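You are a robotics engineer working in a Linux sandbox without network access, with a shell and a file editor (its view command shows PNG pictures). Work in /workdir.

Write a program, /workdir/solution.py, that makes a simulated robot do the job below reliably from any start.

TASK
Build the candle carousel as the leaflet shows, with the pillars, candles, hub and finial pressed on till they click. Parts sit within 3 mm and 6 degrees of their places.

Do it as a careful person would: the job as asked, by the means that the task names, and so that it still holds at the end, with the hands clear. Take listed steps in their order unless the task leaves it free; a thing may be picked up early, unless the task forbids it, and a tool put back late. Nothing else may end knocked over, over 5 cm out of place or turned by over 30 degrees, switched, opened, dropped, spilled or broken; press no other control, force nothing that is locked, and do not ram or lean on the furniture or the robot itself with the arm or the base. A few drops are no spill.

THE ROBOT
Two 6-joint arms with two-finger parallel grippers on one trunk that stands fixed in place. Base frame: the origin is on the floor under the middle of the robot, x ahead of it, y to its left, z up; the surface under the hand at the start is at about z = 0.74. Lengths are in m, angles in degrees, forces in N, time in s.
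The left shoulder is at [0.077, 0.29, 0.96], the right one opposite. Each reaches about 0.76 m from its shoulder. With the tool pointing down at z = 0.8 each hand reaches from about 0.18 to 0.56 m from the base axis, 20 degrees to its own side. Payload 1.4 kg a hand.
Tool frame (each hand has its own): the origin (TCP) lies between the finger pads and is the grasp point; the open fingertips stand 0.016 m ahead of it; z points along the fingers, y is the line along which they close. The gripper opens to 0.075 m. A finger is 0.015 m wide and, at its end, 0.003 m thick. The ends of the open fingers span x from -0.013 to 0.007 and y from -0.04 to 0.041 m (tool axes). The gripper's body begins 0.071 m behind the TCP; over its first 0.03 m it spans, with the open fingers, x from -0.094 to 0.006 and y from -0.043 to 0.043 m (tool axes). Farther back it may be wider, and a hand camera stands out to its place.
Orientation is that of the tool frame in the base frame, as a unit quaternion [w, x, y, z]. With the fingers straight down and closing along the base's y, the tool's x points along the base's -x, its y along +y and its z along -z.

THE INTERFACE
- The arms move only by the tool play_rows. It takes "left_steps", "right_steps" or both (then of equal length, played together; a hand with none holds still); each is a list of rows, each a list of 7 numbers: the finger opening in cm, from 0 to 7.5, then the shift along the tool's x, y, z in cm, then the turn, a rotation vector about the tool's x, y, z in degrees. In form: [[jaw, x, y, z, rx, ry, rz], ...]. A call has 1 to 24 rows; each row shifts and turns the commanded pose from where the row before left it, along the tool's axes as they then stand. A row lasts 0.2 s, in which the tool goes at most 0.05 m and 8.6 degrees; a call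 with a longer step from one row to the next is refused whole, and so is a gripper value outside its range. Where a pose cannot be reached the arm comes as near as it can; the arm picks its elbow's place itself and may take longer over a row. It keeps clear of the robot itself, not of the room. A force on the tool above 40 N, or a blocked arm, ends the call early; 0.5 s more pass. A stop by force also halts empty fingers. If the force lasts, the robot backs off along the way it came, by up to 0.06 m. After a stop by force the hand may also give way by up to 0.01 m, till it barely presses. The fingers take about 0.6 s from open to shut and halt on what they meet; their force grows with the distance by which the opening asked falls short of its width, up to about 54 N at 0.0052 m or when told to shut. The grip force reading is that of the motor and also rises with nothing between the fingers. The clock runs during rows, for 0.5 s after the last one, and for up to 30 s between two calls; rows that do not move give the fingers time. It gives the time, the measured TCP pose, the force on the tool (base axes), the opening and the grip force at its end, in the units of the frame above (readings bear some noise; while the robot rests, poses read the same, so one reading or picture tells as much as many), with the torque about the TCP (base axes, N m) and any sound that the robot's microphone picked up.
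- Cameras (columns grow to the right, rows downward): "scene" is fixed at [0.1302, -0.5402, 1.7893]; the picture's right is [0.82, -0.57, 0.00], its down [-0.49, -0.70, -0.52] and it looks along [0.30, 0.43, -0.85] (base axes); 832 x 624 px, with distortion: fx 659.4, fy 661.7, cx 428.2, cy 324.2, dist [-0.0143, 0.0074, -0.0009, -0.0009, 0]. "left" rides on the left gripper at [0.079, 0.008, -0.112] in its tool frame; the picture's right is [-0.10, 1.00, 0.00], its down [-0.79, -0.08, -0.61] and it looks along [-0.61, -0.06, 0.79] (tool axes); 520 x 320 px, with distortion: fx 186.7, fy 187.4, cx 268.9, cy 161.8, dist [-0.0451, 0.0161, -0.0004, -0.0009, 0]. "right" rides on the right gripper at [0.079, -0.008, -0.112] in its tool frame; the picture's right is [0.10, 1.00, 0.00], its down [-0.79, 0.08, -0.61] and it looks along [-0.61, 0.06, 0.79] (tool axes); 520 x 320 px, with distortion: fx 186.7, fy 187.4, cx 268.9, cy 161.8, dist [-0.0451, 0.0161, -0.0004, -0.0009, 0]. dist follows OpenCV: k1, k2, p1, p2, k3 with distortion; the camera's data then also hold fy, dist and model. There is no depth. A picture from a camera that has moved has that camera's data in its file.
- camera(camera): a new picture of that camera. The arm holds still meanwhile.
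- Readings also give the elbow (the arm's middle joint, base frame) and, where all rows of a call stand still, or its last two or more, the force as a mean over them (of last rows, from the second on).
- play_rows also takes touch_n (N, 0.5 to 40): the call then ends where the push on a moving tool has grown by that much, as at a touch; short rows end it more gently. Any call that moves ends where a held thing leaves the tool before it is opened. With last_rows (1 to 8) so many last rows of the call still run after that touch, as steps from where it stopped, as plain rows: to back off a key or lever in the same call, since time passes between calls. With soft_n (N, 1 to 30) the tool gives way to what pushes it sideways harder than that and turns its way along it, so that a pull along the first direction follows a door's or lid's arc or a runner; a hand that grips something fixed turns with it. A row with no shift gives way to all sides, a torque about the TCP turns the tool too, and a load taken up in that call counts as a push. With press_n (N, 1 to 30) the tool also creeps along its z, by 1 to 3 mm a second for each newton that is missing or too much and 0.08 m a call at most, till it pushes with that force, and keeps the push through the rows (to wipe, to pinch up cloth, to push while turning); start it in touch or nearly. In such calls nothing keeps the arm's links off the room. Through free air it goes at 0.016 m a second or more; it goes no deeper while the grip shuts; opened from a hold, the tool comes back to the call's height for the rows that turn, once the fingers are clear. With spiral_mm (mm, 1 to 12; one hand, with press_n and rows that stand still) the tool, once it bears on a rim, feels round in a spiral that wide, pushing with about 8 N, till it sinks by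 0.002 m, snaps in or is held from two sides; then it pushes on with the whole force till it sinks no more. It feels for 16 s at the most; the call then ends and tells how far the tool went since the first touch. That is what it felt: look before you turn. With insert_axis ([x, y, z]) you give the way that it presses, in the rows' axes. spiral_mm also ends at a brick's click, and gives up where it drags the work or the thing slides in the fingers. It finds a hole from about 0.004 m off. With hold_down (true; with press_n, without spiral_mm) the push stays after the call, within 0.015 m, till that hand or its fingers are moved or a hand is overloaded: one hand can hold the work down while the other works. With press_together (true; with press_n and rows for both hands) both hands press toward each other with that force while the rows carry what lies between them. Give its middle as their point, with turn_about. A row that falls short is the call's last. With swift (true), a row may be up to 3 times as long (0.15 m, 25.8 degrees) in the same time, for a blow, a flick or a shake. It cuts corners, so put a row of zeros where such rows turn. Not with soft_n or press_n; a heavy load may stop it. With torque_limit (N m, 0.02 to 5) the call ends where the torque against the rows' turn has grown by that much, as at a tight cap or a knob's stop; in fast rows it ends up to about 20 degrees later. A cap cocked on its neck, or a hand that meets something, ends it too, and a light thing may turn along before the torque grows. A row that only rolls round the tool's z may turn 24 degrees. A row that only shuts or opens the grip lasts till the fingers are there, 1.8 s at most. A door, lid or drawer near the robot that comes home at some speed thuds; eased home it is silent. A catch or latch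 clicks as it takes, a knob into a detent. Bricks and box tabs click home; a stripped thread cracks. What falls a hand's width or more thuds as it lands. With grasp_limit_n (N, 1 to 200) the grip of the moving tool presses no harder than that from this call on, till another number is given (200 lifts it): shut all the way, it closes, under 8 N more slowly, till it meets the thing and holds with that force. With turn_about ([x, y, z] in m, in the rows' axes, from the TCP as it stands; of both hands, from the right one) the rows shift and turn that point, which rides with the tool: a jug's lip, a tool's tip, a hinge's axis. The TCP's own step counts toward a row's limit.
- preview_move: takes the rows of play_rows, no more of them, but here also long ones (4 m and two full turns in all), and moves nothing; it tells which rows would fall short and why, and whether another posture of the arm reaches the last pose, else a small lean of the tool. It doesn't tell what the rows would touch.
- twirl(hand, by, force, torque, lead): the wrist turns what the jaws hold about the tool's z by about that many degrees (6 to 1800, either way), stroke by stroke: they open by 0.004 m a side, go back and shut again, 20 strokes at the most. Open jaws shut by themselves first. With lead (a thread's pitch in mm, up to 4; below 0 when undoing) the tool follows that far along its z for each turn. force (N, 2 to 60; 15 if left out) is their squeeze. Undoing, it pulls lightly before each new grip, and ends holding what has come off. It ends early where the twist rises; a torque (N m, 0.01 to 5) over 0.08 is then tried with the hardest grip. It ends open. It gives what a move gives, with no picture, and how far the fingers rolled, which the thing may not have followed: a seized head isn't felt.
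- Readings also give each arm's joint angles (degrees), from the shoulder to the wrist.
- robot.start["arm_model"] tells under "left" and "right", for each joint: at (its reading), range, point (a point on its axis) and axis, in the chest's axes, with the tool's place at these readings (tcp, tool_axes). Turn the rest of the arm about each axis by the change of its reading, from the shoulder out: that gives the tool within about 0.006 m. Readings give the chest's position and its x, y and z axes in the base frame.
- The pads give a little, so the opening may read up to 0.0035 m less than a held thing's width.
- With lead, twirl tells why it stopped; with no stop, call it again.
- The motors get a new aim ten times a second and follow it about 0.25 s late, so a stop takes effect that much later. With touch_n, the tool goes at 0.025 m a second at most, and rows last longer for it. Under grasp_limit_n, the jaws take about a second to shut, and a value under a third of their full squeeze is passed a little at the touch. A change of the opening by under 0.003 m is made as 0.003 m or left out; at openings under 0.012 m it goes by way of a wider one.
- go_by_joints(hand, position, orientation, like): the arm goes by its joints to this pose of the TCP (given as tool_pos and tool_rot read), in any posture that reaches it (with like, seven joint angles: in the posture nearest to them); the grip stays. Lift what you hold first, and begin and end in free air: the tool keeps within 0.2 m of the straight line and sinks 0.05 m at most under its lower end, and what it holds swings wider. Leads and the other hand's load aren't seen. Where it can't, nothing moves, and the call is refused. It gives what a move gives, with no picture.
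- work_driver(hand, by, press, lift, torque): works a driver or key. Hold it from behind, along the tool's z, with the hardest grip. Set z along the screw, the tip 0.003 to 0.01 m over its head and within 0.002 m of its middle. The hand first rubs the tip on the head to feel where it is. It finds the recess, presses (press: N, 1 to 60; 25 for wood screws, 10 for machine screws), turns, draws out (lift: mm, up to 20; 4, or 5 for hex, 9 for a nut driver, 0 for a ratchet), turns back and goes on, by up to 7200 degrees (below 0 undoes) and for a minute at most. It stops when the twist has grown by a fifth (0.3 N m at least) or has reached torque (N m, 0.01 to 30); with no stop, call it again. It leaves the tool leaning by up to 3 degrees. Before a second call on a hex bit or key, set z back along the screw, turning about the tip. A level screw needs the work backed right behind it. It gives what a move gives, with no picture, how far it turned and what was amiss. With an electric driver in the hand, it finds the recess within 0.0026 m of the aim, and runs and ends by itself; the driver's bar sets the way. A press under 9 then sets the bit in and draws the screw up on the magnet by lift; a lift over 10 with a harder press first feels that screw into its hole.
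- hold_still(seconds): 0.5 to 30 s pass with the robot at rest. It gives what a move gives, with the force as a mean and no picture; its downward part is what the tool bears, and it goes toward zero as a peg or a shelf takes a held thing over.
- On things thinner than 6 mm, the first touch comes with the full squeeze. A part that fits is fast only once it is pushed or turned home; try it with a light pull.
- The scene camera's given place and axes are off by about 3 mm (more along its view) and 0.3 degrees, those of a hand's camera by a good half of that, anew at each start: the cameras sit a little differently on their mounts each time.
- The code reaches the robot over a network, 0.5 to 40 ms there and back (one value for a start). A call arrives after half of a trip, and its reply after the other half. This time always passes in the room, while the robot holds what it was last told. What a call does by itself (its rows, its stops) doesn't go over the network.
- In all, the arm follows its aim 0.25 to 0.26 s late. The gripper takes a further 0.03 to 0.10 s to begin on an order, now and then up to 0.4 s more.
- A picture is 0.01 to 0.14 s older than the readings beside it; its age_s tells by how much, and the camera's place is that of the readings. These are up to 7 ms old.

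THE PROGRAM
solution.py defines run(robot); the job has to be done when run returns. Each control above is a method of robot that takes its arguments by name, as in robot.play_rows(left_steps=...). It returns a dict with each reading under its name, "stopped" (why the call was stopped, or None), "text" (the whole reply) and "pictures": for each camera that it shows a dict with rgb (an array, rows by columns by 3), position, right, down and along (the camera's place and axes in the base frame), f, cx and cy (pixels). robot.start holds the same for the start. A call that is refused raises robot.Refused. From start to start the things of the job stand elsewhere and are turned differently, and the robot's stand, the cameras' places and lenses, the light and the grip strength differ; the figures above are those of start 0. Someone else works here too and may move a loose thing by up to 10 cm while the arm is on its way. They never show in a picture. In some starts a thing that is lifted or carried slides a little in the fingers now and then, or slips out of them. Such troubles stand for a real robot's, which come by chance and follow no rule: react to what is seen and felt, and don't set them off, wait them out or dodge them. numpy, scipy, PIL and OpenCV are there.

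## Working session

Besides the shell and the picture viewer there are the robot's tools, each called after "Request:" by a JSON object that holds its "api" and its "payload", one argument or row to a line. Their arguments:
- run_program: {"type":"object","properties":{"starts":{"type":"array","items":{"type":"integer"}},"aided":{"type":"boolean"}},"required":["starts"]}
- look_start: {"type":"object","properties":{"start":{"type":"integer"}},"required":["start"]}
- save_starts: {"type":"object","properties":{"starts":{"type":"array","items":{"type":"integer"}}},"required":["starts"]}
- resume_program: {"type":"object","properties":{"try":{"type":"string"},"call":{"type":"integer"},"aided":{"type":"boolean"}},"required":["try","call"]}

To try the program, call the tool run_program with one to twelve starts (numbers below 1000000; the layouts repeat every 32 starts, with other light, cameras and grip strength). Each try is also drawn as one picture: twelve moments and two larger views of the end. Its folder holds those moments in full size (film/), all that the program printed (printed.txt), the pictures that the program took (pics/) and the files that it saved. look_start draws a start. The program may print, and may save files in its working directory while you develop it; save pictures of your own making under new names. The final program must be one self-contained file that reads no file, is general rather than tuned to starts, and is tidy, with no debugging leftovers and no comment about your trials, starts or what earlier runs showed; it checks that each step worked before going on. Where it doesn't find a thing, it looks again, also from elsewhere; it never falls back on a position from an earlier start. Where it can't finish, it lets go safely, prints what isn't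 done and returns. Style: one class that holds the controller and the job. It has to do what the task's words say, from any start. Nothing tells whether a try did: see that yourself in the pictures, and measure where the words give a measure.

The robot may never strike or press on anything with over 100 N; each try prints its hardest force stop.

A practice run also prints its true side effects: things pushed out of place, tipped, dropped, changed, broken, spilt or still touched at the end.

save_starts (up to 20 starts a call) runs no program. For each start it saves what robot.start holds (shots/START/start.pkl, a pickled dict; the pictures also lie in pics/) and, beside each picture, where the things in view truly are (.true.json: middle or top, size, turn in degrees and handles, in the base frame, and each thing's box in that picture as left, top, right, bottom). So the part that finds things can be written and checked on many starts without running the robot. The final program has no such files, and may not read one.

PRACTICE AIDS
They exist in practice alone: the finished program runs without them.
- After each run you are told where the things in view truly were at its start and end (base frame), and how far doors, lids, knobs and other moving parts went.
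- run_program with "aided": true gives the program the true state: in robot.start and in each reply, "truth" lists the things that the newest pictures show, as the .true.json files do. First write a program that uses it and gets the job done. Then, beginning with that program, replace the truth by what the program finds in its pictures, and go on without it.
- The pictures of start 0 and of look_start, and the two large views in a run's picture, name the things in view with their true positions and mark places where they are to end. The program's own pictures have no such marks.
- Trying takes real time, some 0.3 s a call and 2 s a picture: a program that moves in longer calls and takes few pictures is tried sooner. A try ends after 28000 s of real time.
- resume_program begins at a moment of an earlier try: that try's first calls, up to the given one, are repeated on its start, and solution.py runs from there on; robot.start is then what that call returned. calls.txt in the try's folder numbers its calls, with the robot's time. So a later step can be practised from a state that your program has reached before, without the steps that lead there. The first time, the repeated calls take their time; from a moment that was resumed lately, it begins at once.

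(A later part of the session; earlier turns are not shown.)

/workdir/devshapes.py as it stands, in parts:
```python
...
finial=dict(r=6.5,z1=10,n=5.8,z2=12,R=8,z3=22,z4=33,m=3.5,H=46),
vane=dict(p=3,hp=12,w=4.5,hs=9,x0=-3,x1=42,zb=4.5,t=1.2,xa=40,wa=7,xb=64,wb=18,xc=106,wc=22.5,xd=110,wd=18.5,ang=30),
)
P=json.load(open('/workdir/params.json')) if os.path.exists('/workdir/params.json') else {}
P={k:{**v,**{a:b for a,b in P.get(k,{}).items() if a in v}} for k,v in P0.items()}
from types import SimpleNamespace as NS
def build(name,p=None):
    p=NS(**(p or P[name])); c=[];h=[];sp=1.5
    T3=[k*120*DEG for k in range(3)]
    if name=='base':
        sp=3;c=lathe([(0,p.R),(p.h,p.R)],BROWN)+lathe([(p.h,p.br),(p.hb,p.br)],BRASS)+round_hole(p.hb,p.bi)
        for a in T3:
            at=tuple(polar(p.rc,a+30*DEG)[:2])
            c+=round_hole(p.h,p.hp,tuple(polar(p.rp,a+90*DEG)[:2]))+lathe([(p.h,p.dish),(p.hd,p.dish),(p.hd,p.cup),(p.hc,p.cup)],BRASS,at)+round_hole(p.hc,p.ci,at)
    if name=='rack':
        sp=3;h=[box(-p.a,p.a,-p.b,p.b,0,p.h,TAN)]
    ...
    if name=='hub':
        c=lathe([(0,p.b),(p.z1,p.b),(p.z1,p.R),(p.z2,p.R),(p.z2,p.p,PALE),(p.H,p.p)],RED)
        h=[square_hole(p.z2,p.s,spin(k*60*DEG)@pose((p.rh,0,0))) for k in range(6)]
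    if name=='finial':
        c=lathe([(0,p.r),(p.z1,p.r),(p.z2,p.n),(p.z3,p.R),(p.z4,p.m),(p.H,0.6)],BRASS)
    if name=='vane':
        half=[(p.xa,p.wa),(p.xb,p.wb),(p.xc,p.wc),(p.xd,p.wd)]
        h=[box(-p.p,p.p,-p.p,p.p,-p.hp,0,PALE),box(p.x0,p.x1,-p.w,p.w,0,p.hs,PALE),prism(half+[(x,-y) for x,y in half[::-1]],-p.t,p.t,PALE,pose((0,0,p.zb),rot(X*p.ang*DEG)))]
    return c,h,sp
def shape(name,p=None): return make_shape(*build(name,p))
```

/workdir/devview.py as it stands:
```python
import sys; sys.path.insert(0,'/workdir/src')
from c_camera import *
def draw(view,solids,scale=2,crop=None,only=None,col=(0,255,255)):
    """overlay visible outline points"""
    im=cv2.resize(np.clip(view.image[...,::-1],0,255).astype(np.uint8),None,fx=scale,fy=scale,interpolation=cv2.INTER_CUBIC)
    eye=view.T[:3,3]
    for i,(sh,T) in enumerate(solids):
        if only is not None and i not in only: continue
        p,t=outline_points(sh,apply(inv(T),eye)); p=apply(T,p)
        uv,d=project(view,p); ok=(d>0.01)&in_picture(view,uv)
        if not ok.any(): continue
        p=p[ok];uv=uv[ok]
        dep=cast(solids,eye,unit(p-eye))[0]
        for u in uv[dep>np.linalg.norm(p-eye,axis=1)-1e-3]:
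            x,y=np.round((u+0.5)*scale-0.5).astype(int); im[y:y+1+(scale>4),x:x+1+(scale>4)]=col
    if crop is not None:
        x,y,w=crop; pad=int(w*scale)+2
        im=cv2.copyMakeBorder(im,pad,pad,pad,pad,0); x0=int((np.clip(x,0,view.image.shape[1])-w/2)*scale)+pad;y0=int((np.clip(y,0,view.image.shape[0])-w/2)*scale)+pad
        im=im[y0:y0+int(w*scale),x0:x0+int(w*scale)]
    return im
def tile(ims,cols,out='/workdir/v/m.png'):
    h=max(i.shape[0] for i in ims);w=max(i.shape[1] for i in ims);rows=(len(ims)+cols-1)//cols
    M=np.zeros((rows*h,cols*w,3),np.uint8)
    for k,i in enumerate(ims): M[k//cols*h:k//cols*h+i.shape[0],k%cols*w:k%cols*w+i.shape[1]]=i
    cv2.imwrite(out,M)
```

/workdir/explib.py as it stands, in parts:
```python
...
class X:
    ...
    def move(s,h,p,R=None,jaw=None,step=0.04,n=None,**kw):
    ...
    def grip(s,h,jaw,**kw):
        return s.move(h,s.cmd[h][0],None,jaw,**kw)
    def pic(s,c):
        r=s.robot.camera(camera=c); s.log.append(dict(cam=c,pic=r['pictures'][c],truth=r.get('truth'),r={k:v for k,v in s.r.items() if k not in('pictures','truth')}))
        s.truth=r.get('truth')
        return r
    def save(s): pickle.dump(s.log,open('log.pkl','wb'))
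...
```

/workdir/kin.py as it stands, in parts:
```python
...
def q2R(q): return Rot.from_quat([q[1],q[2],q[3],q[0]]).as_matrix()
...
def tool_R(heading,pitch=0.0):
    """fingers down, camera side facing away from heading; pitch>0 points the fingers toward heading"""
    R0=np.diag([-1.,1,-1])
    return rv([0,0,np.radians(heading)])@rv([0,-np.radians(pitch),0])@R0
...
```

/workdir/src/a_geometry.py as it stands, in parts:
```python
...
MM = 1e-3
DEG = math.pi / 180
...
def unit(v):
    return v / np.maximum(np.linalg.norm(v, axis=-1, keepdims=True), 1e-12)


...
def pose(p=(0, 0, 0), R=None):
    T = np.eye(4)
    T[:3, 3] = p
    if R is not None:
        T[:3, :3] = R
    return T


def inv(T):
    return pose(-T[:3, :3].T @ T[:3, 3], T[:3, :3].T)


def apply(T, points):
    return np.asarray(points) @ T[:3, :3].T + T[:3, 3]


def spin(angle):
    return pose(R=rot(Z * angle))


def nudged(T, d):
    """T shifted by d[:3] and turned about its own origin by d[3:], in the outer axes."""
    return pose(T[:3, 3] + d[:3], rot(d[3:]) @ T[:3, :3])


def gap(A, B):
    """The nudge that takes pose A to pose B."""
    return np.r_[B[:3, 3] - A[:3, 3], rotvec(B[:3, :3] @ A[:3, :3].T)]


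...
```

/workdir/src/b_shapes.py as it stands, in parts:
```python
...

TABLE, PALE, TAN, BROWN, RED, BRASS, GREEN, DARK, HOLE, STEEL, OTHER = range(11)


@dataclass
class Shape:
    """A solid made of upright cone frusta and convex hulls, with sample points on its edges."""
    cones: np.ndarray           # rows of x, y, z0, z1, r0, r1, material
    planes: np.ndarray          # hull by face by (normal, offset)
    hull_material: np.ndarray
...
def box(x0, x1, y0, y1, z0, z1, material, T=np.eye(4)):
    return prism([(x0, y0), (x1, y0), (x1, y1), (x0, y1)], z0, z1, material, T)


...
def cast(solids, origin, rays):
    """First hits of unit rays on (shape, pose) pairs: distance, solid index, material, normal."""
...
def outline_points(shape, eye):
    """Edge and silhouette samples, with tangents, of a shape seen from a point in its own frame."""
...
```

View /workdir/v/m.png

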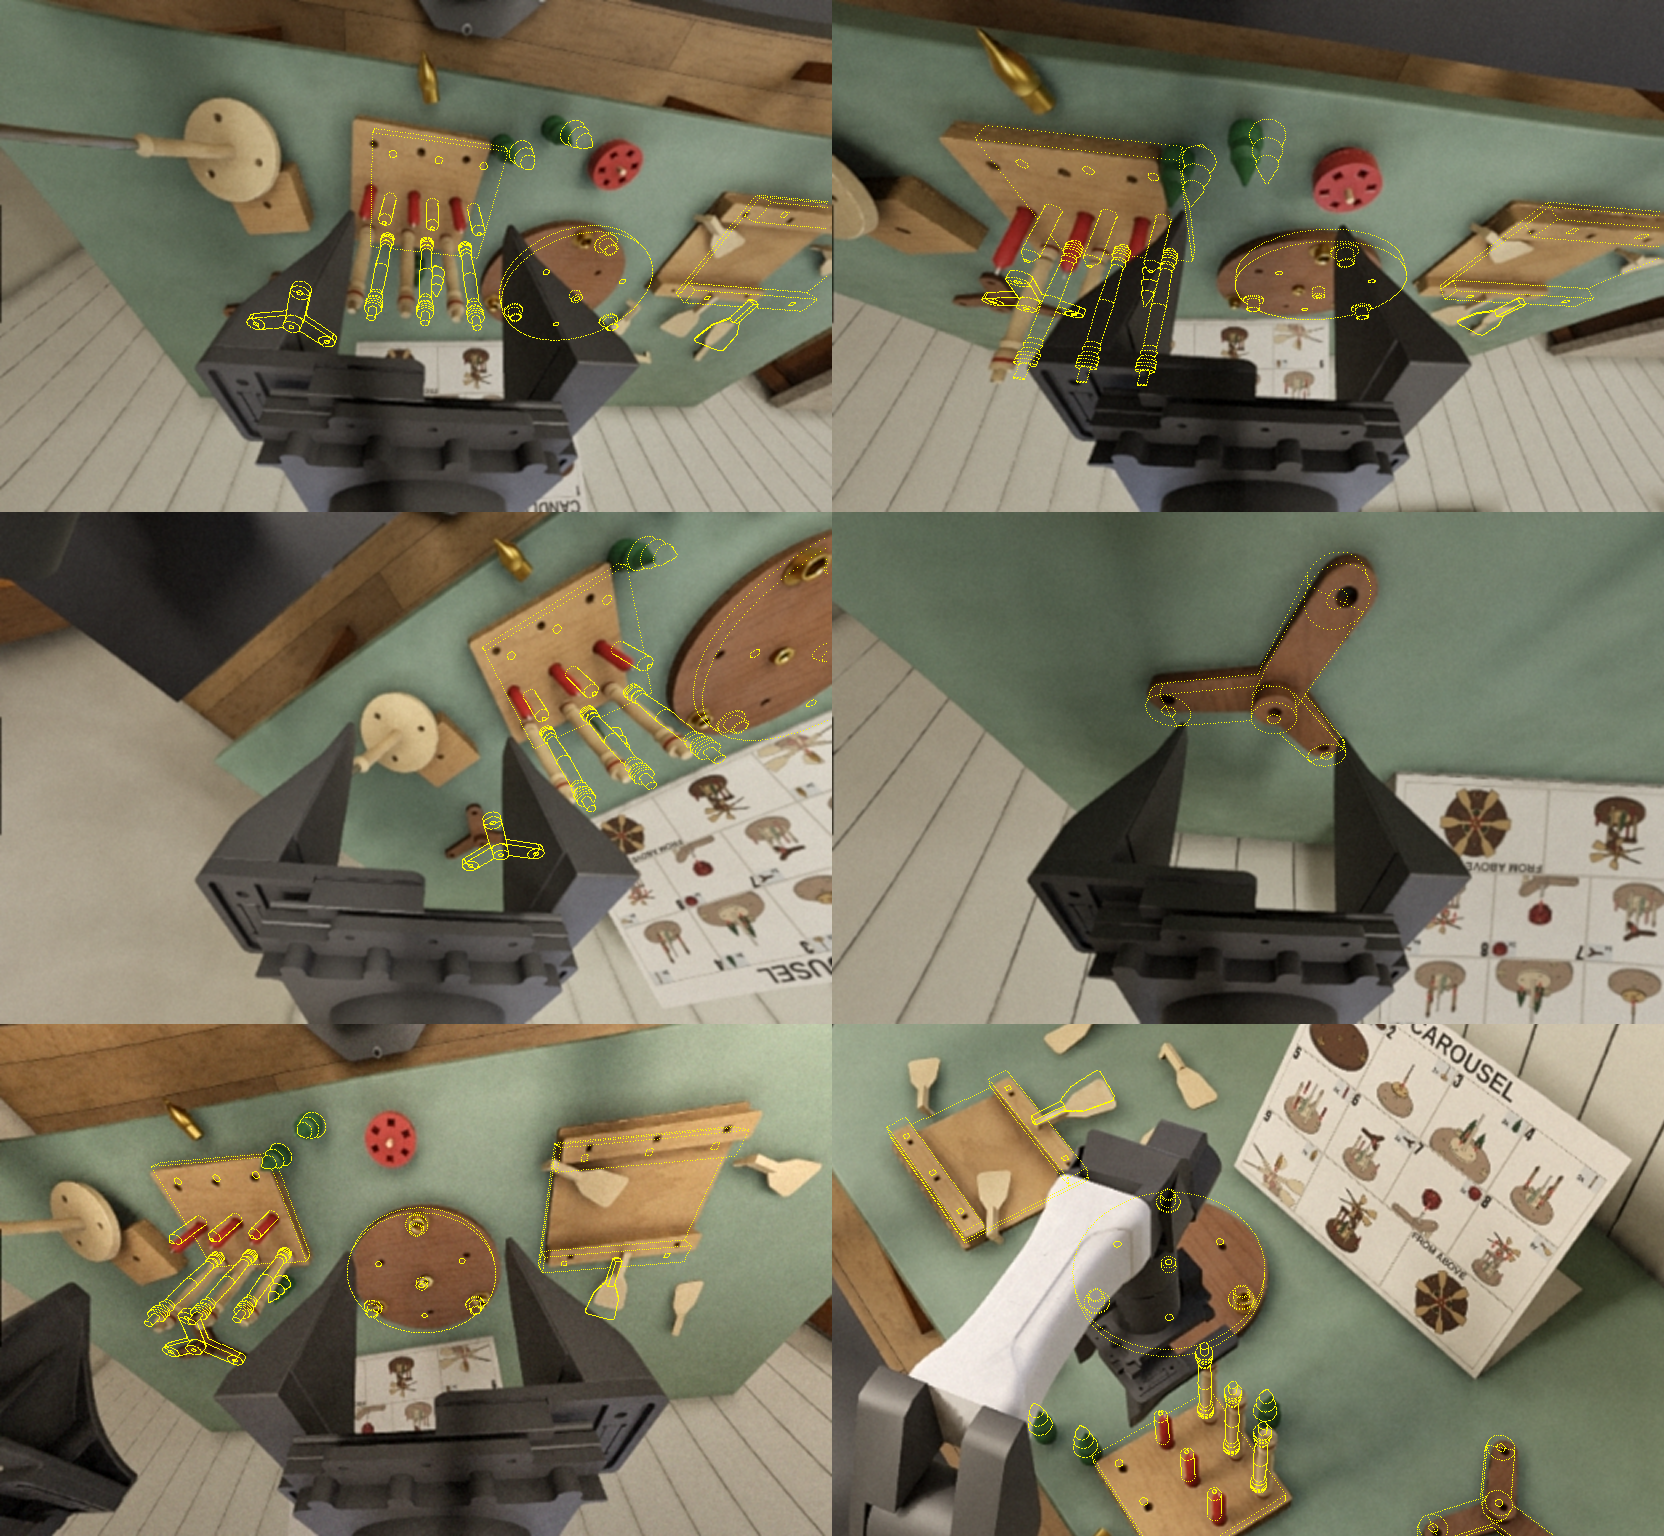

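```bash
cd /workdir; cat > src/c_camera.py <<'E'
from b_shapes import *
# ---------------------------------------------------------------- frames and cameras


@dataclass(eq=False)
class Frame:
    """A pose in its parent (a frame, a hand's name or None), with a shape if it is a thing.

    `mean` and `spread` (a 6 x 6 root of the covariance) are what is known before a picture is fitted.
    """
    T: np.ndarray
    spread: np.ndarray = None
    parent: object = None
    kind: str = ""
    shape: Shape = None
    mean: np.ndarray = None
    notes: dict = field(default_factory=dict)

    def __post_init__(self):
        self.mean = self.T


def spread(shift, turn, height=None, yaw=None):
    """Standard deviations in mm and degrees; height and yaw may differ from the rest."""
    return np.diag([shift * MM, shift * MM, (shift if height is None else height) * MM,
                    turn * DEG, turn * DEG, (turn if yaw is None else yaw) * DEG])


def lineage(frame, hands):
    """The frame and its ancestors, each with its parent's and its own pose in the base frame."""
    parent = hands[frame.parent] if isinstance(frame.parent, str) else frame.parent
    above = lineage(parent, hands) if parent is not None else []
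    outer = above[0][2] if above else np.eye(4)
    return [(frame, outer, outer @ frame.T)] + above


def world(frame, hands=None):
    return lineage(frame, hands)[0][2]


@dataclass(eq=False)
class View:
    """One picture with its lens, its camera (axes: right, down, along) and the hands as they stood."""
    name: str
    image: np.ndarray
    K: np.ndarray
    dist: np.ndarray
    camera: Frame
    hands: dict = field(default_factory=dict)
    robot: list = field(default_factory=list)
    cache: dict = field(default_factory=dict)

    @property
    def T(self):
        return world(self.camera, self.hands)


def camera_pose(picture):
    u, _, v = np.linalg.svd(np.column_stack([picture[axis] for axis in ("right", "down", "along")]))
    return pose(picture["position"], u @ v)


def balanced(rgb):
    """The picture with exposure and colour cast evened out on the table top."""
    image = np.asarray(rgb, np.float32)
    few = image[::4, ::4].reshape(-1, 3) + 1
    greenness = np.log(few[:, 1] ** 2 / (few[:, 0] * few[:, 2]))
    top = few[(greenness > 0.25) & (greenness < 0.7) & (few[:, 1] > 1.03 * few[:, 0]) & (few[:, 1] > 60)]
    return image * (COLOURS[TABLE, 0] / np.median(top, 0)).astype(np.float32) if len(top) > 100 else image


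def make_view(name, picture, camera=None):
    K = np.array([[picture["f"], 0, picture["cx"]], [0, picture.get("fy", picture["f"]), picture["cy"]], [0, 0, 1]])
    return View(name, balanced(picture["rgb"]), K, np.array(picture.get("dist", np.zeros(5)), float),
                camera or Frame(camera_pose(picture)))


def to_pixels(view, local):
    """Pixels of points given in the camera's axes; points behind it land outside the picture."""
    depth = np.maximum(local[..., 2], 1e-3)
    x, y = np.clip(local[..., 0] / depth, -2.2, 2.2), np.clip(local[..., 1] / depth, -2.2, 2.2)
    x = np.where(depth > 5e-3, x, 2.2)
    k1, k2, p1, p2, k3 = view.dist
    r = x * x + y * y
    radial = 1 + r * (k1 + r * (k2 + r * k3))
    u = view.K[0, 0] * (x * radial + 2 * p1 * x * y + p2 * (r + 2 * x * x)) + view.K[0, 2]
    v = view.K[1, 1] * (y * radial + p1 * (r + 2 * y * y) + 2 * p2 * x * y) + view.K[1, 2]
    return np.stack([u, v], -1)


def project(view, points):
    return to_pixels(view, apply(inv(view.T), points))


def pixel_rays(view, pixels):
    flat = cv2.undistortPoints(np.asarray(pixels, float).reshape(-1, 1, 2), view.K, view.dist).reshape(-1, 2)
    return unit(np.c_[flat, np.ones(len(flat))]) @ view.T[:3, :3].T


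def in_picture(view, pixels, border=3):
    height, width = view.image.shape[:2]
    return ((pixels >= border) & (pixels <= [width - 1 - border, height - 1 - border])).all(-1)


def sample(image, pixels):
    """Bilinear samples of an image at an array of pixels."""
    flat = pixels.reshape(-1, 2).astype(np.float32)
    grid = np.resize(flat, (len(flat) // 256 + 1, 256, 2))
    values = cv2.remap(image, grid, None, cv2.INTER_LINEAR, borderMode=cv2.BORDER_REPLICATE)
    return values.reshape(-1, *image.shape[2:])[:len(flat)].reshape(pixels.shape[:-1] + image.shape[2:])


def gradients(view, blur):
    """Colour gradients along the picture's columns and rows."""
    if blur not in view.cache:
        smooth = cv2.GaussianBlur(view.image, (0, 0), blur)
        view.cache[blur] = [cv2.Scharr(smooth, -1, *order) / 32 for order in ((1, 0), (0, 1))]
    return view.cache[blur]
E
cat > src/d_fit.py <<'E'
from c_camera import *
# ---------------------------------------------------------------- fitting outlines to pictures


@dataclass
class Outline:
    """The visible edge samples of one thing in one view, with the colour step expected at each."""
    view: View
    thing: Frame
    points: np.ndarray
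    normals: np.ndarray
    filters: np.ndarray
    index: np.ndarray
    offsets: np.ndarray = None
    trust: np.ndarray = None


def shade(material, normal):
    upness = np.clip(normal[:, 2:], -0.4, 1)
    return COLOURS[material, 1] + upness * (COLOURS[material, 0] - COLOURS[material, 1])


def outlines(view, wanted, things, pitch=2.5):
    """Outlines of the wanted things, as far as the other things and the robot leave them in sight."""
    things = list(things) + [thing for thing in view.robot + list(wanted) if thing not in things]
    solids = [(thing.shape, world(thing, view.hands)) for thing in things]
    eye, parts = view.T[:3, 3], []
    for thing in wanted:
        T = solids[things.index(thing)][1]
        points, tangents = outline_points(thing.shape, apply(inv(T), eye))
        spots = apply(T, points)
        pixels = project(view, spots)
        along = project(view, spots + 1e-4 * tangents @ T[:3, :3].T) - pixels
        density = np.linalg.norm(along, axis=1) * thing.shape.spacing / 1e-4 / pitch
        keep = np.flatnonzero((np.diff(np.floor(np.cumsum(np.minimum(density, 1))), prepend=0) > 0)
                              & in_picture(view, pixels))
        parts.append((keep, points[keep], spots[keep], pixels[keep], unit(along[keep]) @ [[0, 1], [-1, 0]],
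                      np.full(len(keep), things.index(thing))))
    if not parts or not sum(len(part[0]) for part in parts):
        return []
    index, points, spots, pixels, normals, owner = (np.concatenate(column) for column in zip(*parts))
    seen = cast(solids, eye, unit(spots - eye))[0] > np.linalg.norm(spots - eye, axis=1) - 1.5 * MM
    index, points, pixels, normals, owner = (a[seen] for a in (index, points, pixels, normals, owner))
    if not len(index):
        return []
    sides = [cast(solids, eye, pixel_rays(view, pixels + step * normals)) for step in (-1.2, 1.2)]
    before, after = (shade(side[2], side[3]) for side in sides)
    step, level = after - before, (after + before) / 2
    size = np.linalg.norm(level, axis=1, keepdims=True)
    along_level = (step * level).sum(1, keepdims=True) * level / size ** 2
    filters = step - 0.8 * along_level
    contrast = (filters * step).sum(1)
    good = contrast > (0.085 * size[:, 0] + 3) ** 2
    good &= (sides[0][1] == owner) | (sides[1][1] == owner)
    for side in sides:
        good &= (side[1] == owner) | ~np.isin(side[2], (DARK, OTHER))
    filters = filters / np.maximum(contrast, 1e-9)[:, None]
    chosen = [(thing, good & (owner == things.index(thing))) for thing in wanted]
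    return [Outline(view, thing, points[rows], normals[rows], filters[rows], index[rows])
            for thing, rows in chosen if rows.any()]


def edge_strength(outline, pixels, blur):
    """How much of its expected colour step each sample meets at these pixels (sample by trial)."""
    across, down = (sample(g, pixels) for g in gradients(outline.view, blur))
    slope = across * outline.normals[:, None, :1] + down * outline.normals[:, None, 1:]
    return np.einsum("ntc,nc->nt", slope, outline.filters) * 2.5 * math.hypot(blur, 1.1)


def outline_pixels(outline):
    return project(outline.view, apply(world(outline.thing, outline.view.hands), outline.points))


def match(outline, reach):
    """Find the best fitting edge within about `reach` pixels of each sample."""
    steps = np.arange(-reach - 1.5, reach + 1.51, 0.5)
    pixels = outline_pixels(outline)[:, None] + steps[:, None] * outline.normals[:, None]
    strength = edge_strength(outline, pixels, 0.6)
    left, mid, right = strength[:, :-2], strength[:, 1:-1], strength[:, 2:]
    merit = np.where((mid >= left) & (mid > right), np.clip(mid, 0, 0.7), 0)
    k, i = (merit * np.exp(-0.5 * (steps[1:-1] / reach) ** 2)).argmax(1), np.arange(len(merit))
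    left, mid, right = left[i, k], mid[i, k], right[i, k]
    outline.offsets = steps[k + 1] + 0.25 * np.clip((right - left) / np.maximum(2 * mid - left - right, 1e-6), -1, 1)
    outline.trust = np.clip((merit[i, k] - 0.15) / 0.4, 0, 1)


def pixel_rates(outline):
    """For each frame that moves this outline in its picture: pixels along the normals per unit of nudge."""
    view = outline.view
    chain, eyes = lineage(outline.thing, view.hands), lineage(view.camera, view.hands)
    spots, R = apply(chain[0][2], outline.points), eyes[0][2][:3, :3]
    local = apply(inv(eyes[0][2]), spots)
    here = to_pixels(view, local)
    rate = np.stack([((to_pixels(view, local + 1e-5 * axis) - here) * outline.normals).sum(1)
                     for axis in (X, Y, Z)], 1) @ R.T / 1e-5
    rates = {}
    for sign, line in ((1, chain), (-1, eyes)):
        for frame, outer, T in line:
            block = np.c_[rate @ outer[:3, :3], np.cross(spots - T[:3, 3], rate) @ outer[:3, :3]]
            rates[frame] = rates.get(frame, 0) + sign * block
    return rates


def improve(found, free, reach):
    """One robust Gauss-Newton step on the free frames; returns their covariance in units of their spreads."""
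    size = 6 * len(free)
    blocks = []
    for outline in found:
        match(outline, reach)
        rates = pixel_rates(outline)
        J = np.zeros((len(outline.points), size))
        for k, frame in enumerate(free):
            if frame in rates:
                J[:, 6 * k:6 * k + 6] = rates[frame] @ frame.spread
        blocks.append(J)
    J = np.vstack(blocks)
    offsets, trust = (np.concatenate([getattr(o, name) for o in found]) for name in ("offsets", "trust"))
    drift = np.concatenate([np.linalg.pinv(f.spread, 1e-9) @ gap(f.mean, f.T) for f in free])
    step, noise = np.zeros(size), max(1.0, reach / 2)
    for scale in (reach, 0.5 * reach, max(0.6, 0.3 * reach)):
        weight = trust / (1 + ((offsets - J @ step) / scale) ** 2) ** 2 / noise ** 2
        information = J.T @ (J * weight[:, None]) + np.eye(size)
        step = np.linalg.solve(information, J.T @ (weight * offsets) - drift)
    for k, frame in enumerate(free):
        frame.T = nudged(frame.T, frame.spread @ step[6 * k:6 * k + 6])
    return information


def fit(views, wanted, things, free, reaches=(5, 3, 2, 1.5)):
    """Move the free frames till the wanted things' outlines lie on the pictures' edges."""
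    found = []
    for stage, reach in enumerate(reaches):
        if stage % 2 == 0:
            found = [outline for view in views for outline in outlines(view, wanted, things)]
        for _ in range(2 if found and free else 0):
            improve(found, free, reach)
    for outline in found:
        match(outline, 1.5)
    return found


def agreement(found, thing=None):
    """The share of edge samples that lie on a fitting edge, and how many samples there are."""
    hits = [o.trust * (np.abs(o.offsets) < 1.0) for o in found if thing is None or o.thing is thing]
    hits = np.concatenate(hits) if hits else np.zeros(0)
    return (float(hits.mean()) if len(hits) else 0.0), len(hits)


def aim_camera(view, wanted, things, degrees):
    """Turn the view's hand about its camera to where the outlines meet most edges."""
    found = outlines(view, wanted, things, pitch=6)
    if not found:
        return
    local = [apply(inv(view.T) @ world(o.thing, view.hands), o.points) for o in found]
    ticks = np.arange(-degrees, degrees + 0.01, 0.6)
    turns = np.array([(a, b, c) for a in ticks for b in ticks if a * a + b * b <= degrees ** 2 + 0.1
                      for c in (-0.4 * degrees, 0, 0.4 * degrees)]) * DEG
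    matrices = Rotation.from_rotvec(turns).as_matrix()
    merit = sum(np.clip(edge_strength(o, to_pixels(view, np.einsum("nj,tjk->ntk", points, matrices)), 1.5),
                        0, 0.7).sum(0) for o, points in zip(found, local))
    best = (merit * (1 - 0.15 * (turns ** 2).sum(1) / (degrees * DEG) ** 2)).argmax()
    frame = view.hands.get(view.name, view.camera)
    frame.T = view.T @ pose(R=matrices[best]) @ inv(view.T) @ frame.T
E
python3 - <<'E'
s=open('/workdir/src/b_shapes.py').read()
s=s.replace('''OTHER = range(11)
''','''OTHER = range(11)

# Each material's colour on upward and on upright faces, in a balanced picture.
COLOURS = np.array([[(112, 135, 108), (112, 135, 108)], [(215, 188, 140), (170, 140, 95)],
                    [(190, 142, 88), (120, 82, 40)], [(135, 88, 58), (75, 47, 28)], [(185, 55, 50), (135, 30, 26)],
                    [(175, 135, 40), (115, 82, 20)], [(45, 95, 48), (28, 62, 28)], [(60, 60, 60), (45, 44, 43)],
                    [(40, 24, 12), (40, 24, 12)], [(150, 145, 135), (105, 95, 82)], [(150, 150, 150)] * 2], float)
''')
open('/workdir/src/b_shapes.py','w').write(s)
s=open('/workdir/devview.py').read()
s=s.replace('from c_camera','from d_fit').replace("uv,d=project(view,p); ok=(d>0.01)&in_picture(view,uv)","uv=project(view,p); ok=in_picture(view,uv)")
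s=s.replace("def draw(view,solids,","def draw(view,things,").replace("    eye=view.T[:3,3]\n","    eye=view.T[:3,3]; solids=[(t.shape,world(t,view.hands)) for t in list(things)+view.robot]\n")
open('/workdir/devview.py','w').write(s)
s=open('/workdir/devshapes.py').read()
s=s.replace("ang=30),\n","ang=30),\nfinger=dict(zt=16,ta=-7,tb=3,tt=2.5,zm=-15,ma=-22,mb=7,mt=7,mi=0,zb=-58,ba=-85,bb=3,bt=25,bi=2),\npalm=dict(z0=-71,x0=-94,x1=6,y=43),\n")
s=s.replace("    return c,h,sp","""    if name in('finger','fingerm'):
        sg=1 if name=='finger' else -1; sp=2
        sec=lambda z,a,b,i,o:[(a,sg*i,z),(b,sg*i,z),(b,sg*o,z),(a,sg*o,z)]
        A,B,C=sec(p.zt,p.ta,p.tb,0,p.tt),sec(p.zm,p.ma,p.mb,p.mi,p.mt),sec(p.zb,p.ba,p.bb,p.bi,p.bt)
        h=[(np.array(B+A),DARK),(np.array(C+B),DARK),(np.array(sec(-72,p.ba,p.bb,p.bi,p.bt)+C),DARK)]
    if name=='palm':
        sp=4;h=[box(p.x0,p.x1,-p.y,p.y,-100,-64,DARK)]
    return c,h,sp""").replace("p=NS(**(p or P[name]))","p=NS(**(p or P[name.replace('fingerm','finger')]))")
open('/workdir/devshapes.py','w').write(s)
E
cat > t1.py <<'E'
from devview import *; from devshapes import *
import pickle,time
from kin import q2R
np.set_printoptions(precision=2,suppress=True,linewidth=170)
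S={n:shape(n) for n in list(P)+['fingerm']}
def thing(kind,T,sp=None,parent=None): return Frame(T,sp,parent,kind,S[kind])
def world0():
    W={}; flat=spread(0.5,0,0,0.5)
    W['base']=thing('base',pose((.504,.101,.74))@spin(-93*DEG),flat)
    W['rack']=r=thing('rack',pose((.371,-.138,.74))@spin(-2*DEG),flat)
    for i,y in enumerate((.052,0,-.052)):
        W[f'pillar{i}']=thing('pillar',pose((.055,y,.010)),None,r);W[f'candle{i}']=thing('candle',pose((0,y,.006)),None,r)
    for i,p in enumerate([(.485,-.121),(.272,.006),(.299,-.045)]): W[f'tree{i}']=thing('tree',pose((*p,.74)),spread(.5,0,0))
    W['yoke']=thing('yoke',pose((.622,-.37,.74))@spin(-167*DEG)@pose((0,-.018,0)),flat)
    W['tray']=t=thing('tray',pose((.4115,.39,.74)),spread(2,0,0,1))
    W['vane4']=thing('vane',pose((.075,0,.023)),spread(.5,3),t)
    return W
def hand_view(name,pic,r,mount=None):
    Tr=pose(r[name+'_tool_pos'],q2R(r[name+'_tool_rot']))
    hand=Frame(Tr,spread(8,3)); cam=mount or Frame(inv(Tr)@camera_pose(pic),spread(1.5,0.2),name)
    v=make_view(name,pic,cam); v.hands={name:hand}; o=r[name+'_opening']/2
    v.robot=[thing('finger',pose((0,o,0)),None,name),thing('fingerm',pose((0,-o,0)),None,name),thing('palm',pose(),None,name)]
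    return v
if __name__=='__main__':
    W=world0(); th=list(W.values())
    L=pickle.load(open('runs/005_start0/log.pkl','rb'))
    ims=[]
    for i,e in enumerate(L):
        if e['cam']=='scene': continue
        v=hand_view('right',e['pic'],e['r']); h=v.hands['right']; t=time.time()
        aim_camera(v,th,th,5); t1=time.time()
        f=fit([v],th,th,[h],(6,4,3,2,1.5))
        g=gap(h.mean,h.T); print(i,np.array(agreement(f)),g[:3]*1000,g[3:]/DEG,'tool',h.mean[:3,:3].T@g[3:]/DEG,np.array(e['r']['right_joint angles'])[[0,1,3,4,5,6]],round(t1-t,2),round(time.time()-t1,2))
        if i in(1,5,8,10,15,16): ims.append(draw(v,th,1.6))
    tile(ims,2)
E
python3 t1.py
```

```text
1 [   0.64 1193.  ] [-1.31  7.66 -0.43] [ 2.84 -2.26  2.87] tool [-2.82 -2.27 -2.88] [30.   7.1 97.2 75.9 89.9 29.9] 0.1 0.28
2 [  0.62 879.  ] [-0.04  5.67  0.72] [ 2.96 -1.86  2.6 ] tool [-2.95 -1.86 -2.6 ] [ 31.    7.  125.2  47.6  89.9  30.8] 0.09 0.26
3 [  0.57 667.  ] [-2.74  6.28  2.86] [ 2.65 -2.15  2.46] tool [-2.65 -2.15 -2.46] [ 32.1  13.5 133.9  32.2  89.9  31.9] 0.07 0.22
4 [  0.69 986.  ] [-4.34  9.72 -1.  ] [ 3.33 -2.01  2.6 ] tool [-3.34 -2.   -2.61] [ 47.1  18.6 105.7  55.3  89.8  47. ] 0.09 0.26
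5 [   0.64 1325.  ] [-8.18  9.51 -0.69] [ 2.36 -1.11  2.73] tool [-3.16 -1.07 -1.76] [ 59.8  18.2 109.5  41.1 106.9  58.3] 0.1 0.29
6 [   0.61 1466.  ] [-7.6   8.83  4.88] [ 1.36 -1.55  2.88] tool [-2.89 -1.54 -1.35] [ 47.7 -13.8 145.   18.9 118.   39.9] 0.12 0.29
7 [   0.57 1042.  ] [-3.52  5.95 -0.91] [ 1.52 -2.66  2.64] tool [-3.6  -1.08 -1.48] [ 19.1 -18.4 142.4  45.3 107.2  57.3] 0.09 0.24
8 [   0.67 1107.  ] [-1.34  3.27  0.42] [ 1.36 -3.96  2.4 ] tool [-3.6  -2.16 -2.38] [  6.1 -11.  114.4  76.6  90.2  46.3] 0.09 0.23
9 [   0.69 1301.  ] [ 0.02  1.4  -1.14] [ 1.71 -3.63  2.46] tool [-1.73 -3.61 -2.46] [ 8.2 16.5 87.8 75.8 90.   8.6] 0.11 0.28
10 [   0.57 1228.  ] [-0.57  2.18 -2.33] [ 1.82 -3.67  2.63] tool [-1.84 -3.67 -2.62] [  6.7  21.5 106.5  51.6  90.1   6.8] 0.12 0.27
11 [  0.63 530.  ] [1.58 2.57 2.94] [ 0.59 -3.13  2.33] tool [-2.74  1.62 -2.33] [ -1.8  20.  104.4  55.6  90.  108. ] 0.07 0.13
12 [  0.61 991.  ] [-0.91 -0.95  0.24] [ 1.16 -3.39  2.2 ] tool [-2.72 -2.34 -2.19] [ 1.  28.  76.1 75.5 90.  31.1] 0.09 0.21
13 [  0.8 319. ] [-3.41 -4.03  6.17] [ 0.16 -3.07  3.05] tool [-1.45 -3.06 -2.69] [-6.7 53.  54.8 47.4 87.3 -5.7] 0.04 0.08
14 [  0.78 385.  ] [-2.7  -3.55  5.91] [ 0.66 -2.7   3.48] tool [-1.81 -2.69 -3.06] [-6.7 58.8 54.7 46.7 87.5 -6.1] 0.04 0.08
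15 [   0.59 1348.  ] [ 1.32 -0.83  3.39] [ 0.74 -4.19  2.67] tool [ 1.07 -3.7  -3.22] [  5.2  32.9  80.5  49.8  78.9 -32.8] 0.13 0.3
16 [  0.63 751.  ] [-1.74  5.39 -1.81] [ 1.94 -4.78  2.24] tool [ 3.73 -1.96 -3.73] [  4.6  41.9  78.   58.3  70.2 -85.1] 0.08 0.24
```

View /workdir/v/m.png

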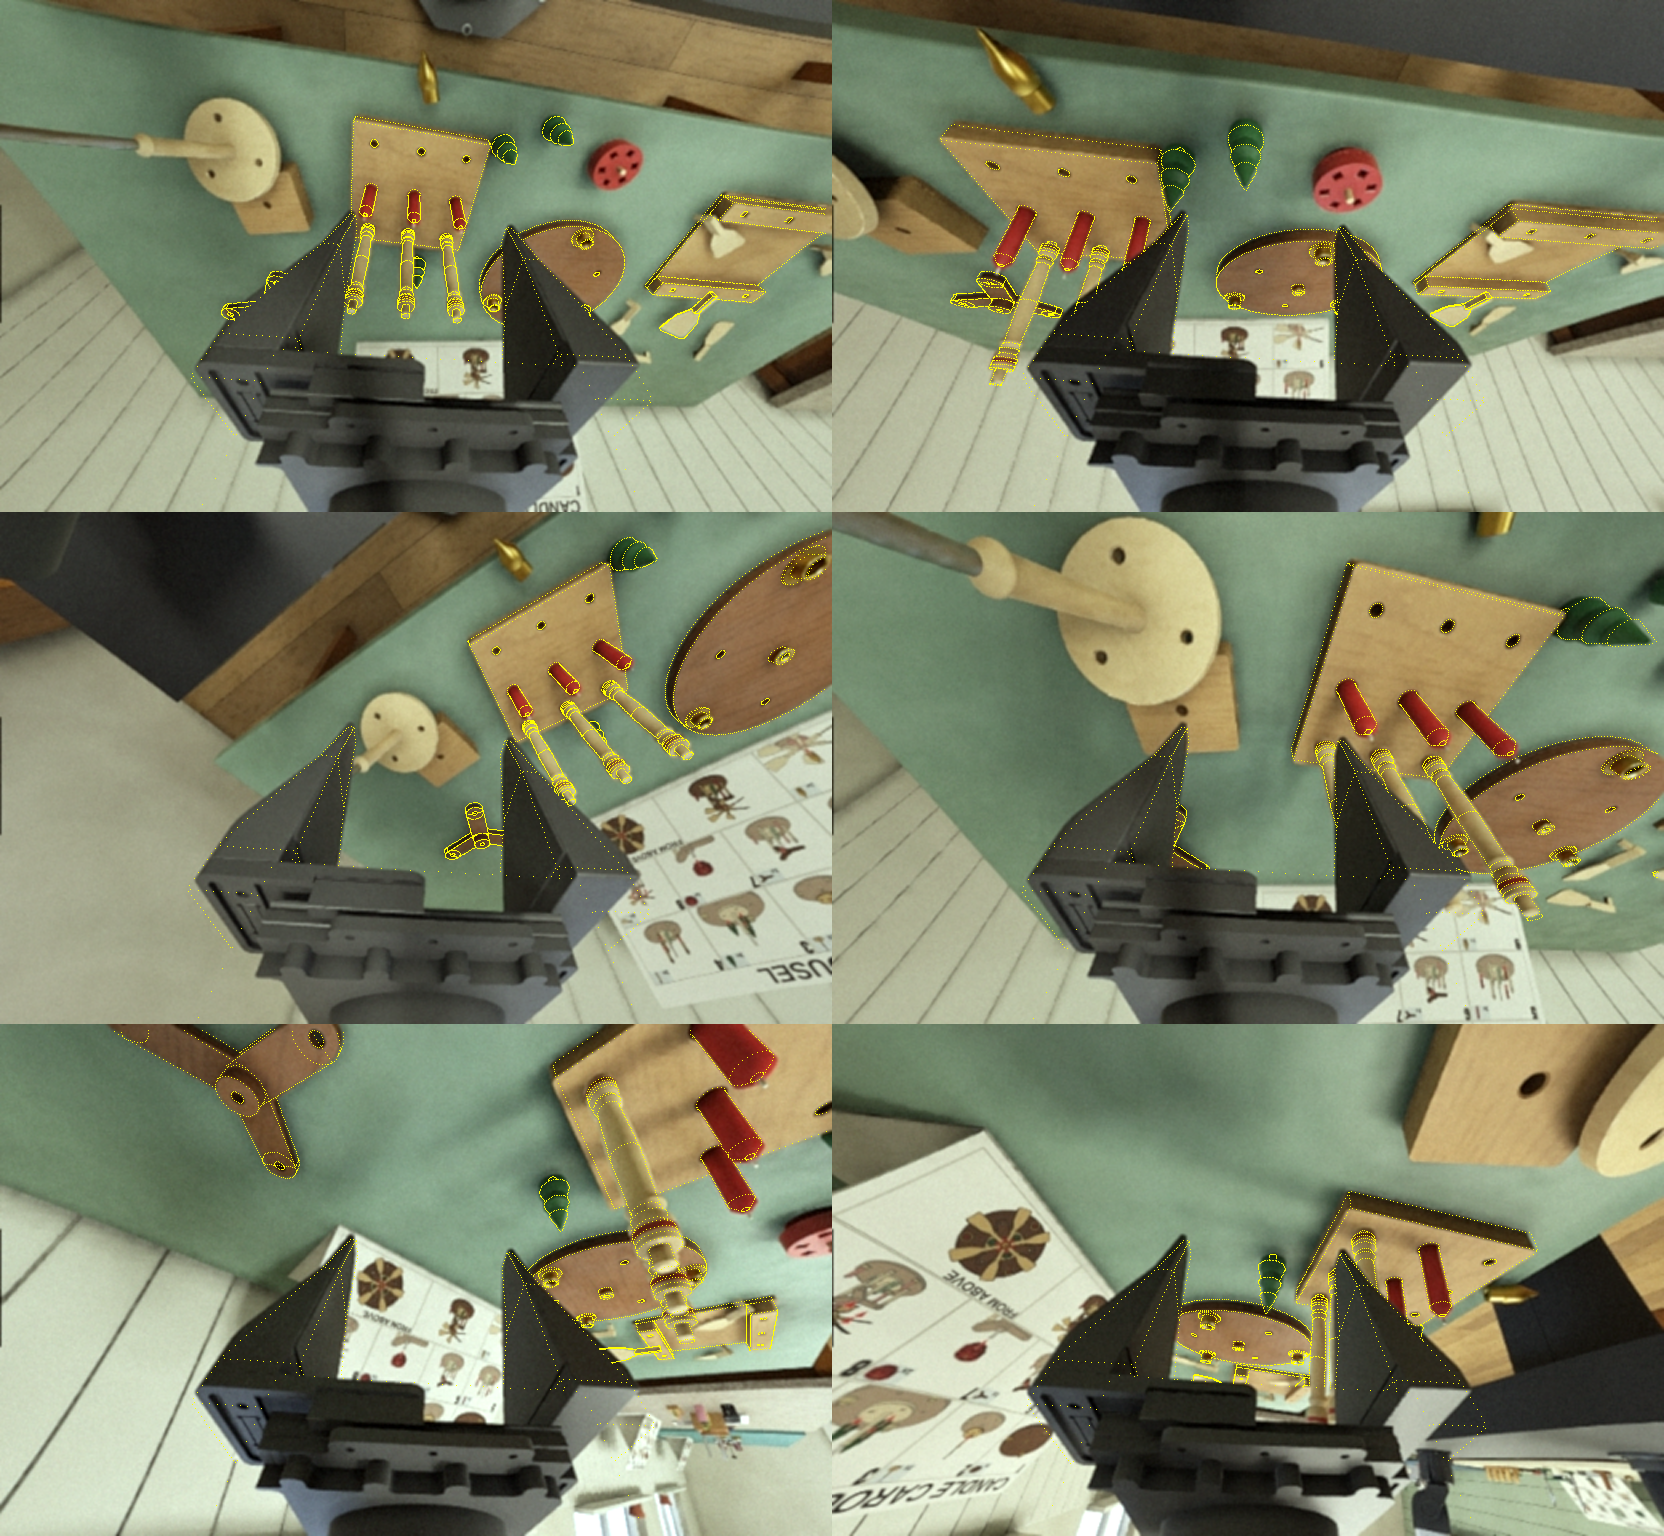

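```bash
cd /workdir
cat > solution.py <<'E'
import sys
sys.path.insert(0,'/workdir')
from explib import *
def run(robot):
    x=X(robot)
    x.move('right',[0.25,-0.52,1.02],tool_R(-20,20))
    for p,h,t in [([0.46,0.1,0.86],0,0),([0.49,0.12,0.82],-20,15),([0.47,0.11,0.82],-20,35),([0.5,0.12,0.82],-80,25),([0.47,0.10,0.88],-80,0),([0.36,0.11,0.88],0,0),([0.37,0.09,0.80],0,-10),([0.30,0.09,0.805],0,0),([0.30,0.09,0.805],0,25),([0.30,0.09,0.795],-30,40),([0.3,0.1,0.86],-90,20),
        ([0.30,0.08,0.805],-90,35),([0.3,0.2,0.88],-30,0),([0.40,0.33,0.82],0,0),([0.40,0.35,0.81],60,0),([0.40,0.35,0.81],30,30),([0.40,0.33,0.81],-40,30),([0.53,0.39,0.83],0,10),([0.54,0.40,0.81],60,20),([0.55,0.37,0.81],-60,25),([0.55,0.39,0.80],0,40),
        ([0.42,0.56,0.83],30,0),([0.42,0.58,0.79],64,0),([0.42,0.58,0.79],0,20),([0.40,0.56,0.79],-25,40),([0.40,0.56,0.79],110,30),([0.40,0.5,0.95],30,20),([0.25,0.45,1.0],20,10)]:
        x.move('left',p,tool_R(h,t)); x.pic('left')
    for j in (6,4,2,1,0):
        x.grip('left',j); x.pic('left')
    x.pic('scene')
    x.move('right',[0.28,-0.2,1.02],tool_R(-20,20))
    for p,h,t in [([0.26,-0.24,0.98],-60,10),([0.27,-0.25,0.86],-80,20),([0.27,-0.26,0.80],-80,40),([0.27,-0.22,0.86],-50,10),([0.26,-0.16,0.86],-10,-10),([0.24,-0.14,0.80],30,0),([0.22,-0.12,0.79],80,10),([0.22,-0.12,0.78],90,35),([0.22,-0.04,0.82],70,35),([0.27,0.03,0.83],70,20),([0.27,-0.1,0.9],30,40),([0.33,-0.12,0.92],10,50),([0.37,-0.10,0.93],20,30),([0.4,-0.2,1.0],20,20),([0.45,-0.3,1.0],0,20),([0.45,-0.45,1.0],0,20),([0.42,-0.48,0.9],50,20),([0.25,-0.52,0.95],30,30),([0.22,-0.52,0.85],30,45)]:
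        x.move('right',p,tool_R(h,t)); x.pic('right')
    for j in (6,4,2,1,0):
        x.grip('right',j); x.pic('right')
    x.pic('scene')
    x.save()
E
```

```text
(no output)
```

Request:
{"api": "run_program", "payload": {
  "starts": [0]
}}

```text
start 0: the program ran to its end; ended at 102 s after 118 calls; force stops 0; side effects: none; picture: runs/007_start0/film.png
truly, at the start (base frame, m): carousel base middle [0.504, 0.101, 0.756], turned -93.0 degrees; turntable middle [0.311, -0.35, 0.83], turned -70.0 degrees; fir tree middle [0.485, -0.121, 0.771], turned -172.0 degrees; fir tree middle [0.272, 0.006, 0.771], turned 43.0 degrees; fir tree middle [0.299, -0.045, 0.771], turned -175.0 degrees; three-armed yoke middle [0.622, -0.37, 0.752], turned -167.0 degrees; vane middle [0.405, 0.566, 0.747], turned 64.0 degrees; vane middle [0.381, 0.321, 0.752], turned 61.0 degrees; vane middle [0.593, 0.293, 0.747], turned 10.0 degrees; vane middle [0.642, 0.541, 0.747], turned -177.0 degrees; vane middle [0.54, 0.39, 0.767], turned 0.0 degrees; vane middle [0.705, 0.375, 0.747], turned -95.0 degrees; pillar middle [0.428, -0.088, 0.825], turned -92.0 degrees; candle middle [0.373, -0.086, 0.783], turned -92.0 degrees; pillar middle [0.426, -0.14, 0.825], turned -92.0 degrees; candle middle [0.371, -0.138, 0.783], turned -92.0 degrees
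truly, at the end (base frame, m): carousel base middle [0.504, 0.101, 0.756], turned -93.0 degrees; turntable middle [0.311, -0.35, 0.83], turned -70.0 degrees; fir tree middle [0.485, -0.121, 0.771], turned -172.0 degrees; fir tree middle [0.305, -0.021, 0.752], turned 63.0 degrees; fir tree middle [0.346, 0.0, 0.751], turned 18.0 degrees; three-armed yoke middle [0.622, -0.37, 0.752], turned -167.0 degrees; vane middle [0.405, 0.566, 0.747], turned 64.0 degrees; vane middle [0.381, 0.321, 0.752], turned 61.0 degrees; vane middle [0.593, 0.293, 0.747], turned 10.0 degrees; vane middle [0.642, 0.541, 0.747], turned -177.0 degrees; vane middle [0.54, 0.39, 0.767], turned 0.0 degrees; vane middle [0.705, 0.375, 0.747], turned -95.0 degrees; pillar middle [0.428, -0.088, 0.825], turned -92.0 degrees; candle middle [0.373, -0.086, 0.783], turned -92.0 degrees; pillar middle [0.426, -0.14, 0.825], turned -92.0 degrees; candle middle [0.371, -0.138, 0.783], turned -92.0 degrees
```

```bash
cd /workdir; d=$(ls -d runs/*|tail -1); cat $d/log.txt | cut -c1-260 | grep -v "None \[\]$" | head -5
```

```text
left t 18.3 cmd [0.3   0.09  0.795] err [ 0.2 -0.2  7.3] [ 3.3 11.8 24.2] [1.8, -0.6, -0.4] 0.0751 None ["left hand out of reach, approached as far as the arm can: row 2 (row 2: the arm would meet the robot's body; short by 0.003 m and 7.0 degrees)"]
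left t 61.5 cmd [0.25 0.45 1.  ] err [-77.1 -36.2  34.2] [ 4.6 10.  26.1] [0.0, -0.1, -1.1] 0.0751 None ['left hand out of reach, approached as far as the arm can: row 5 (row 5: joint 4 at its end (1 is at the shoulder); short by 0.027 m and 2.0 degrees)']
right t 80.7 cmd [ 0.22 -0.12  0.79] err [ 6.9 -6.3  2.3] [ -2.7   1.7 -15.5] [0.5, 0.5, -0.8] 0.0751 None ["right hand out of reach, approached as far as the arm can: row 7 (row 7: the arm would meet the robot's body; short by 0.004 m and 6.0 degrees)"]
right t 81.5 cmd [ 0.22 -0.12  0.78] err [ 7.5 -5.6 12.7] [-27.    7.  -24.5] [1.1, 1.2, 1.0] 0.0751 None ["right hand out of reach, approached as far as the arm can: row 1 (row 1: the arm would meet the robot's body; short by 0.002 m and 6.0 degrees)"]
right t 89.8 cmd [ 0.4 -0.2  1. ] err [  3.9  45.7 -18.8] [-26.6   3.5 -23.2] [2.3, 2.8, 0.0] 0.0751 None ['right hand out of reach, approached as far as the arm can: row 3 (row 3: joint 4 at its end (1 is at the shoulder); short by 0.012 m and 1.0 degrees)']
```

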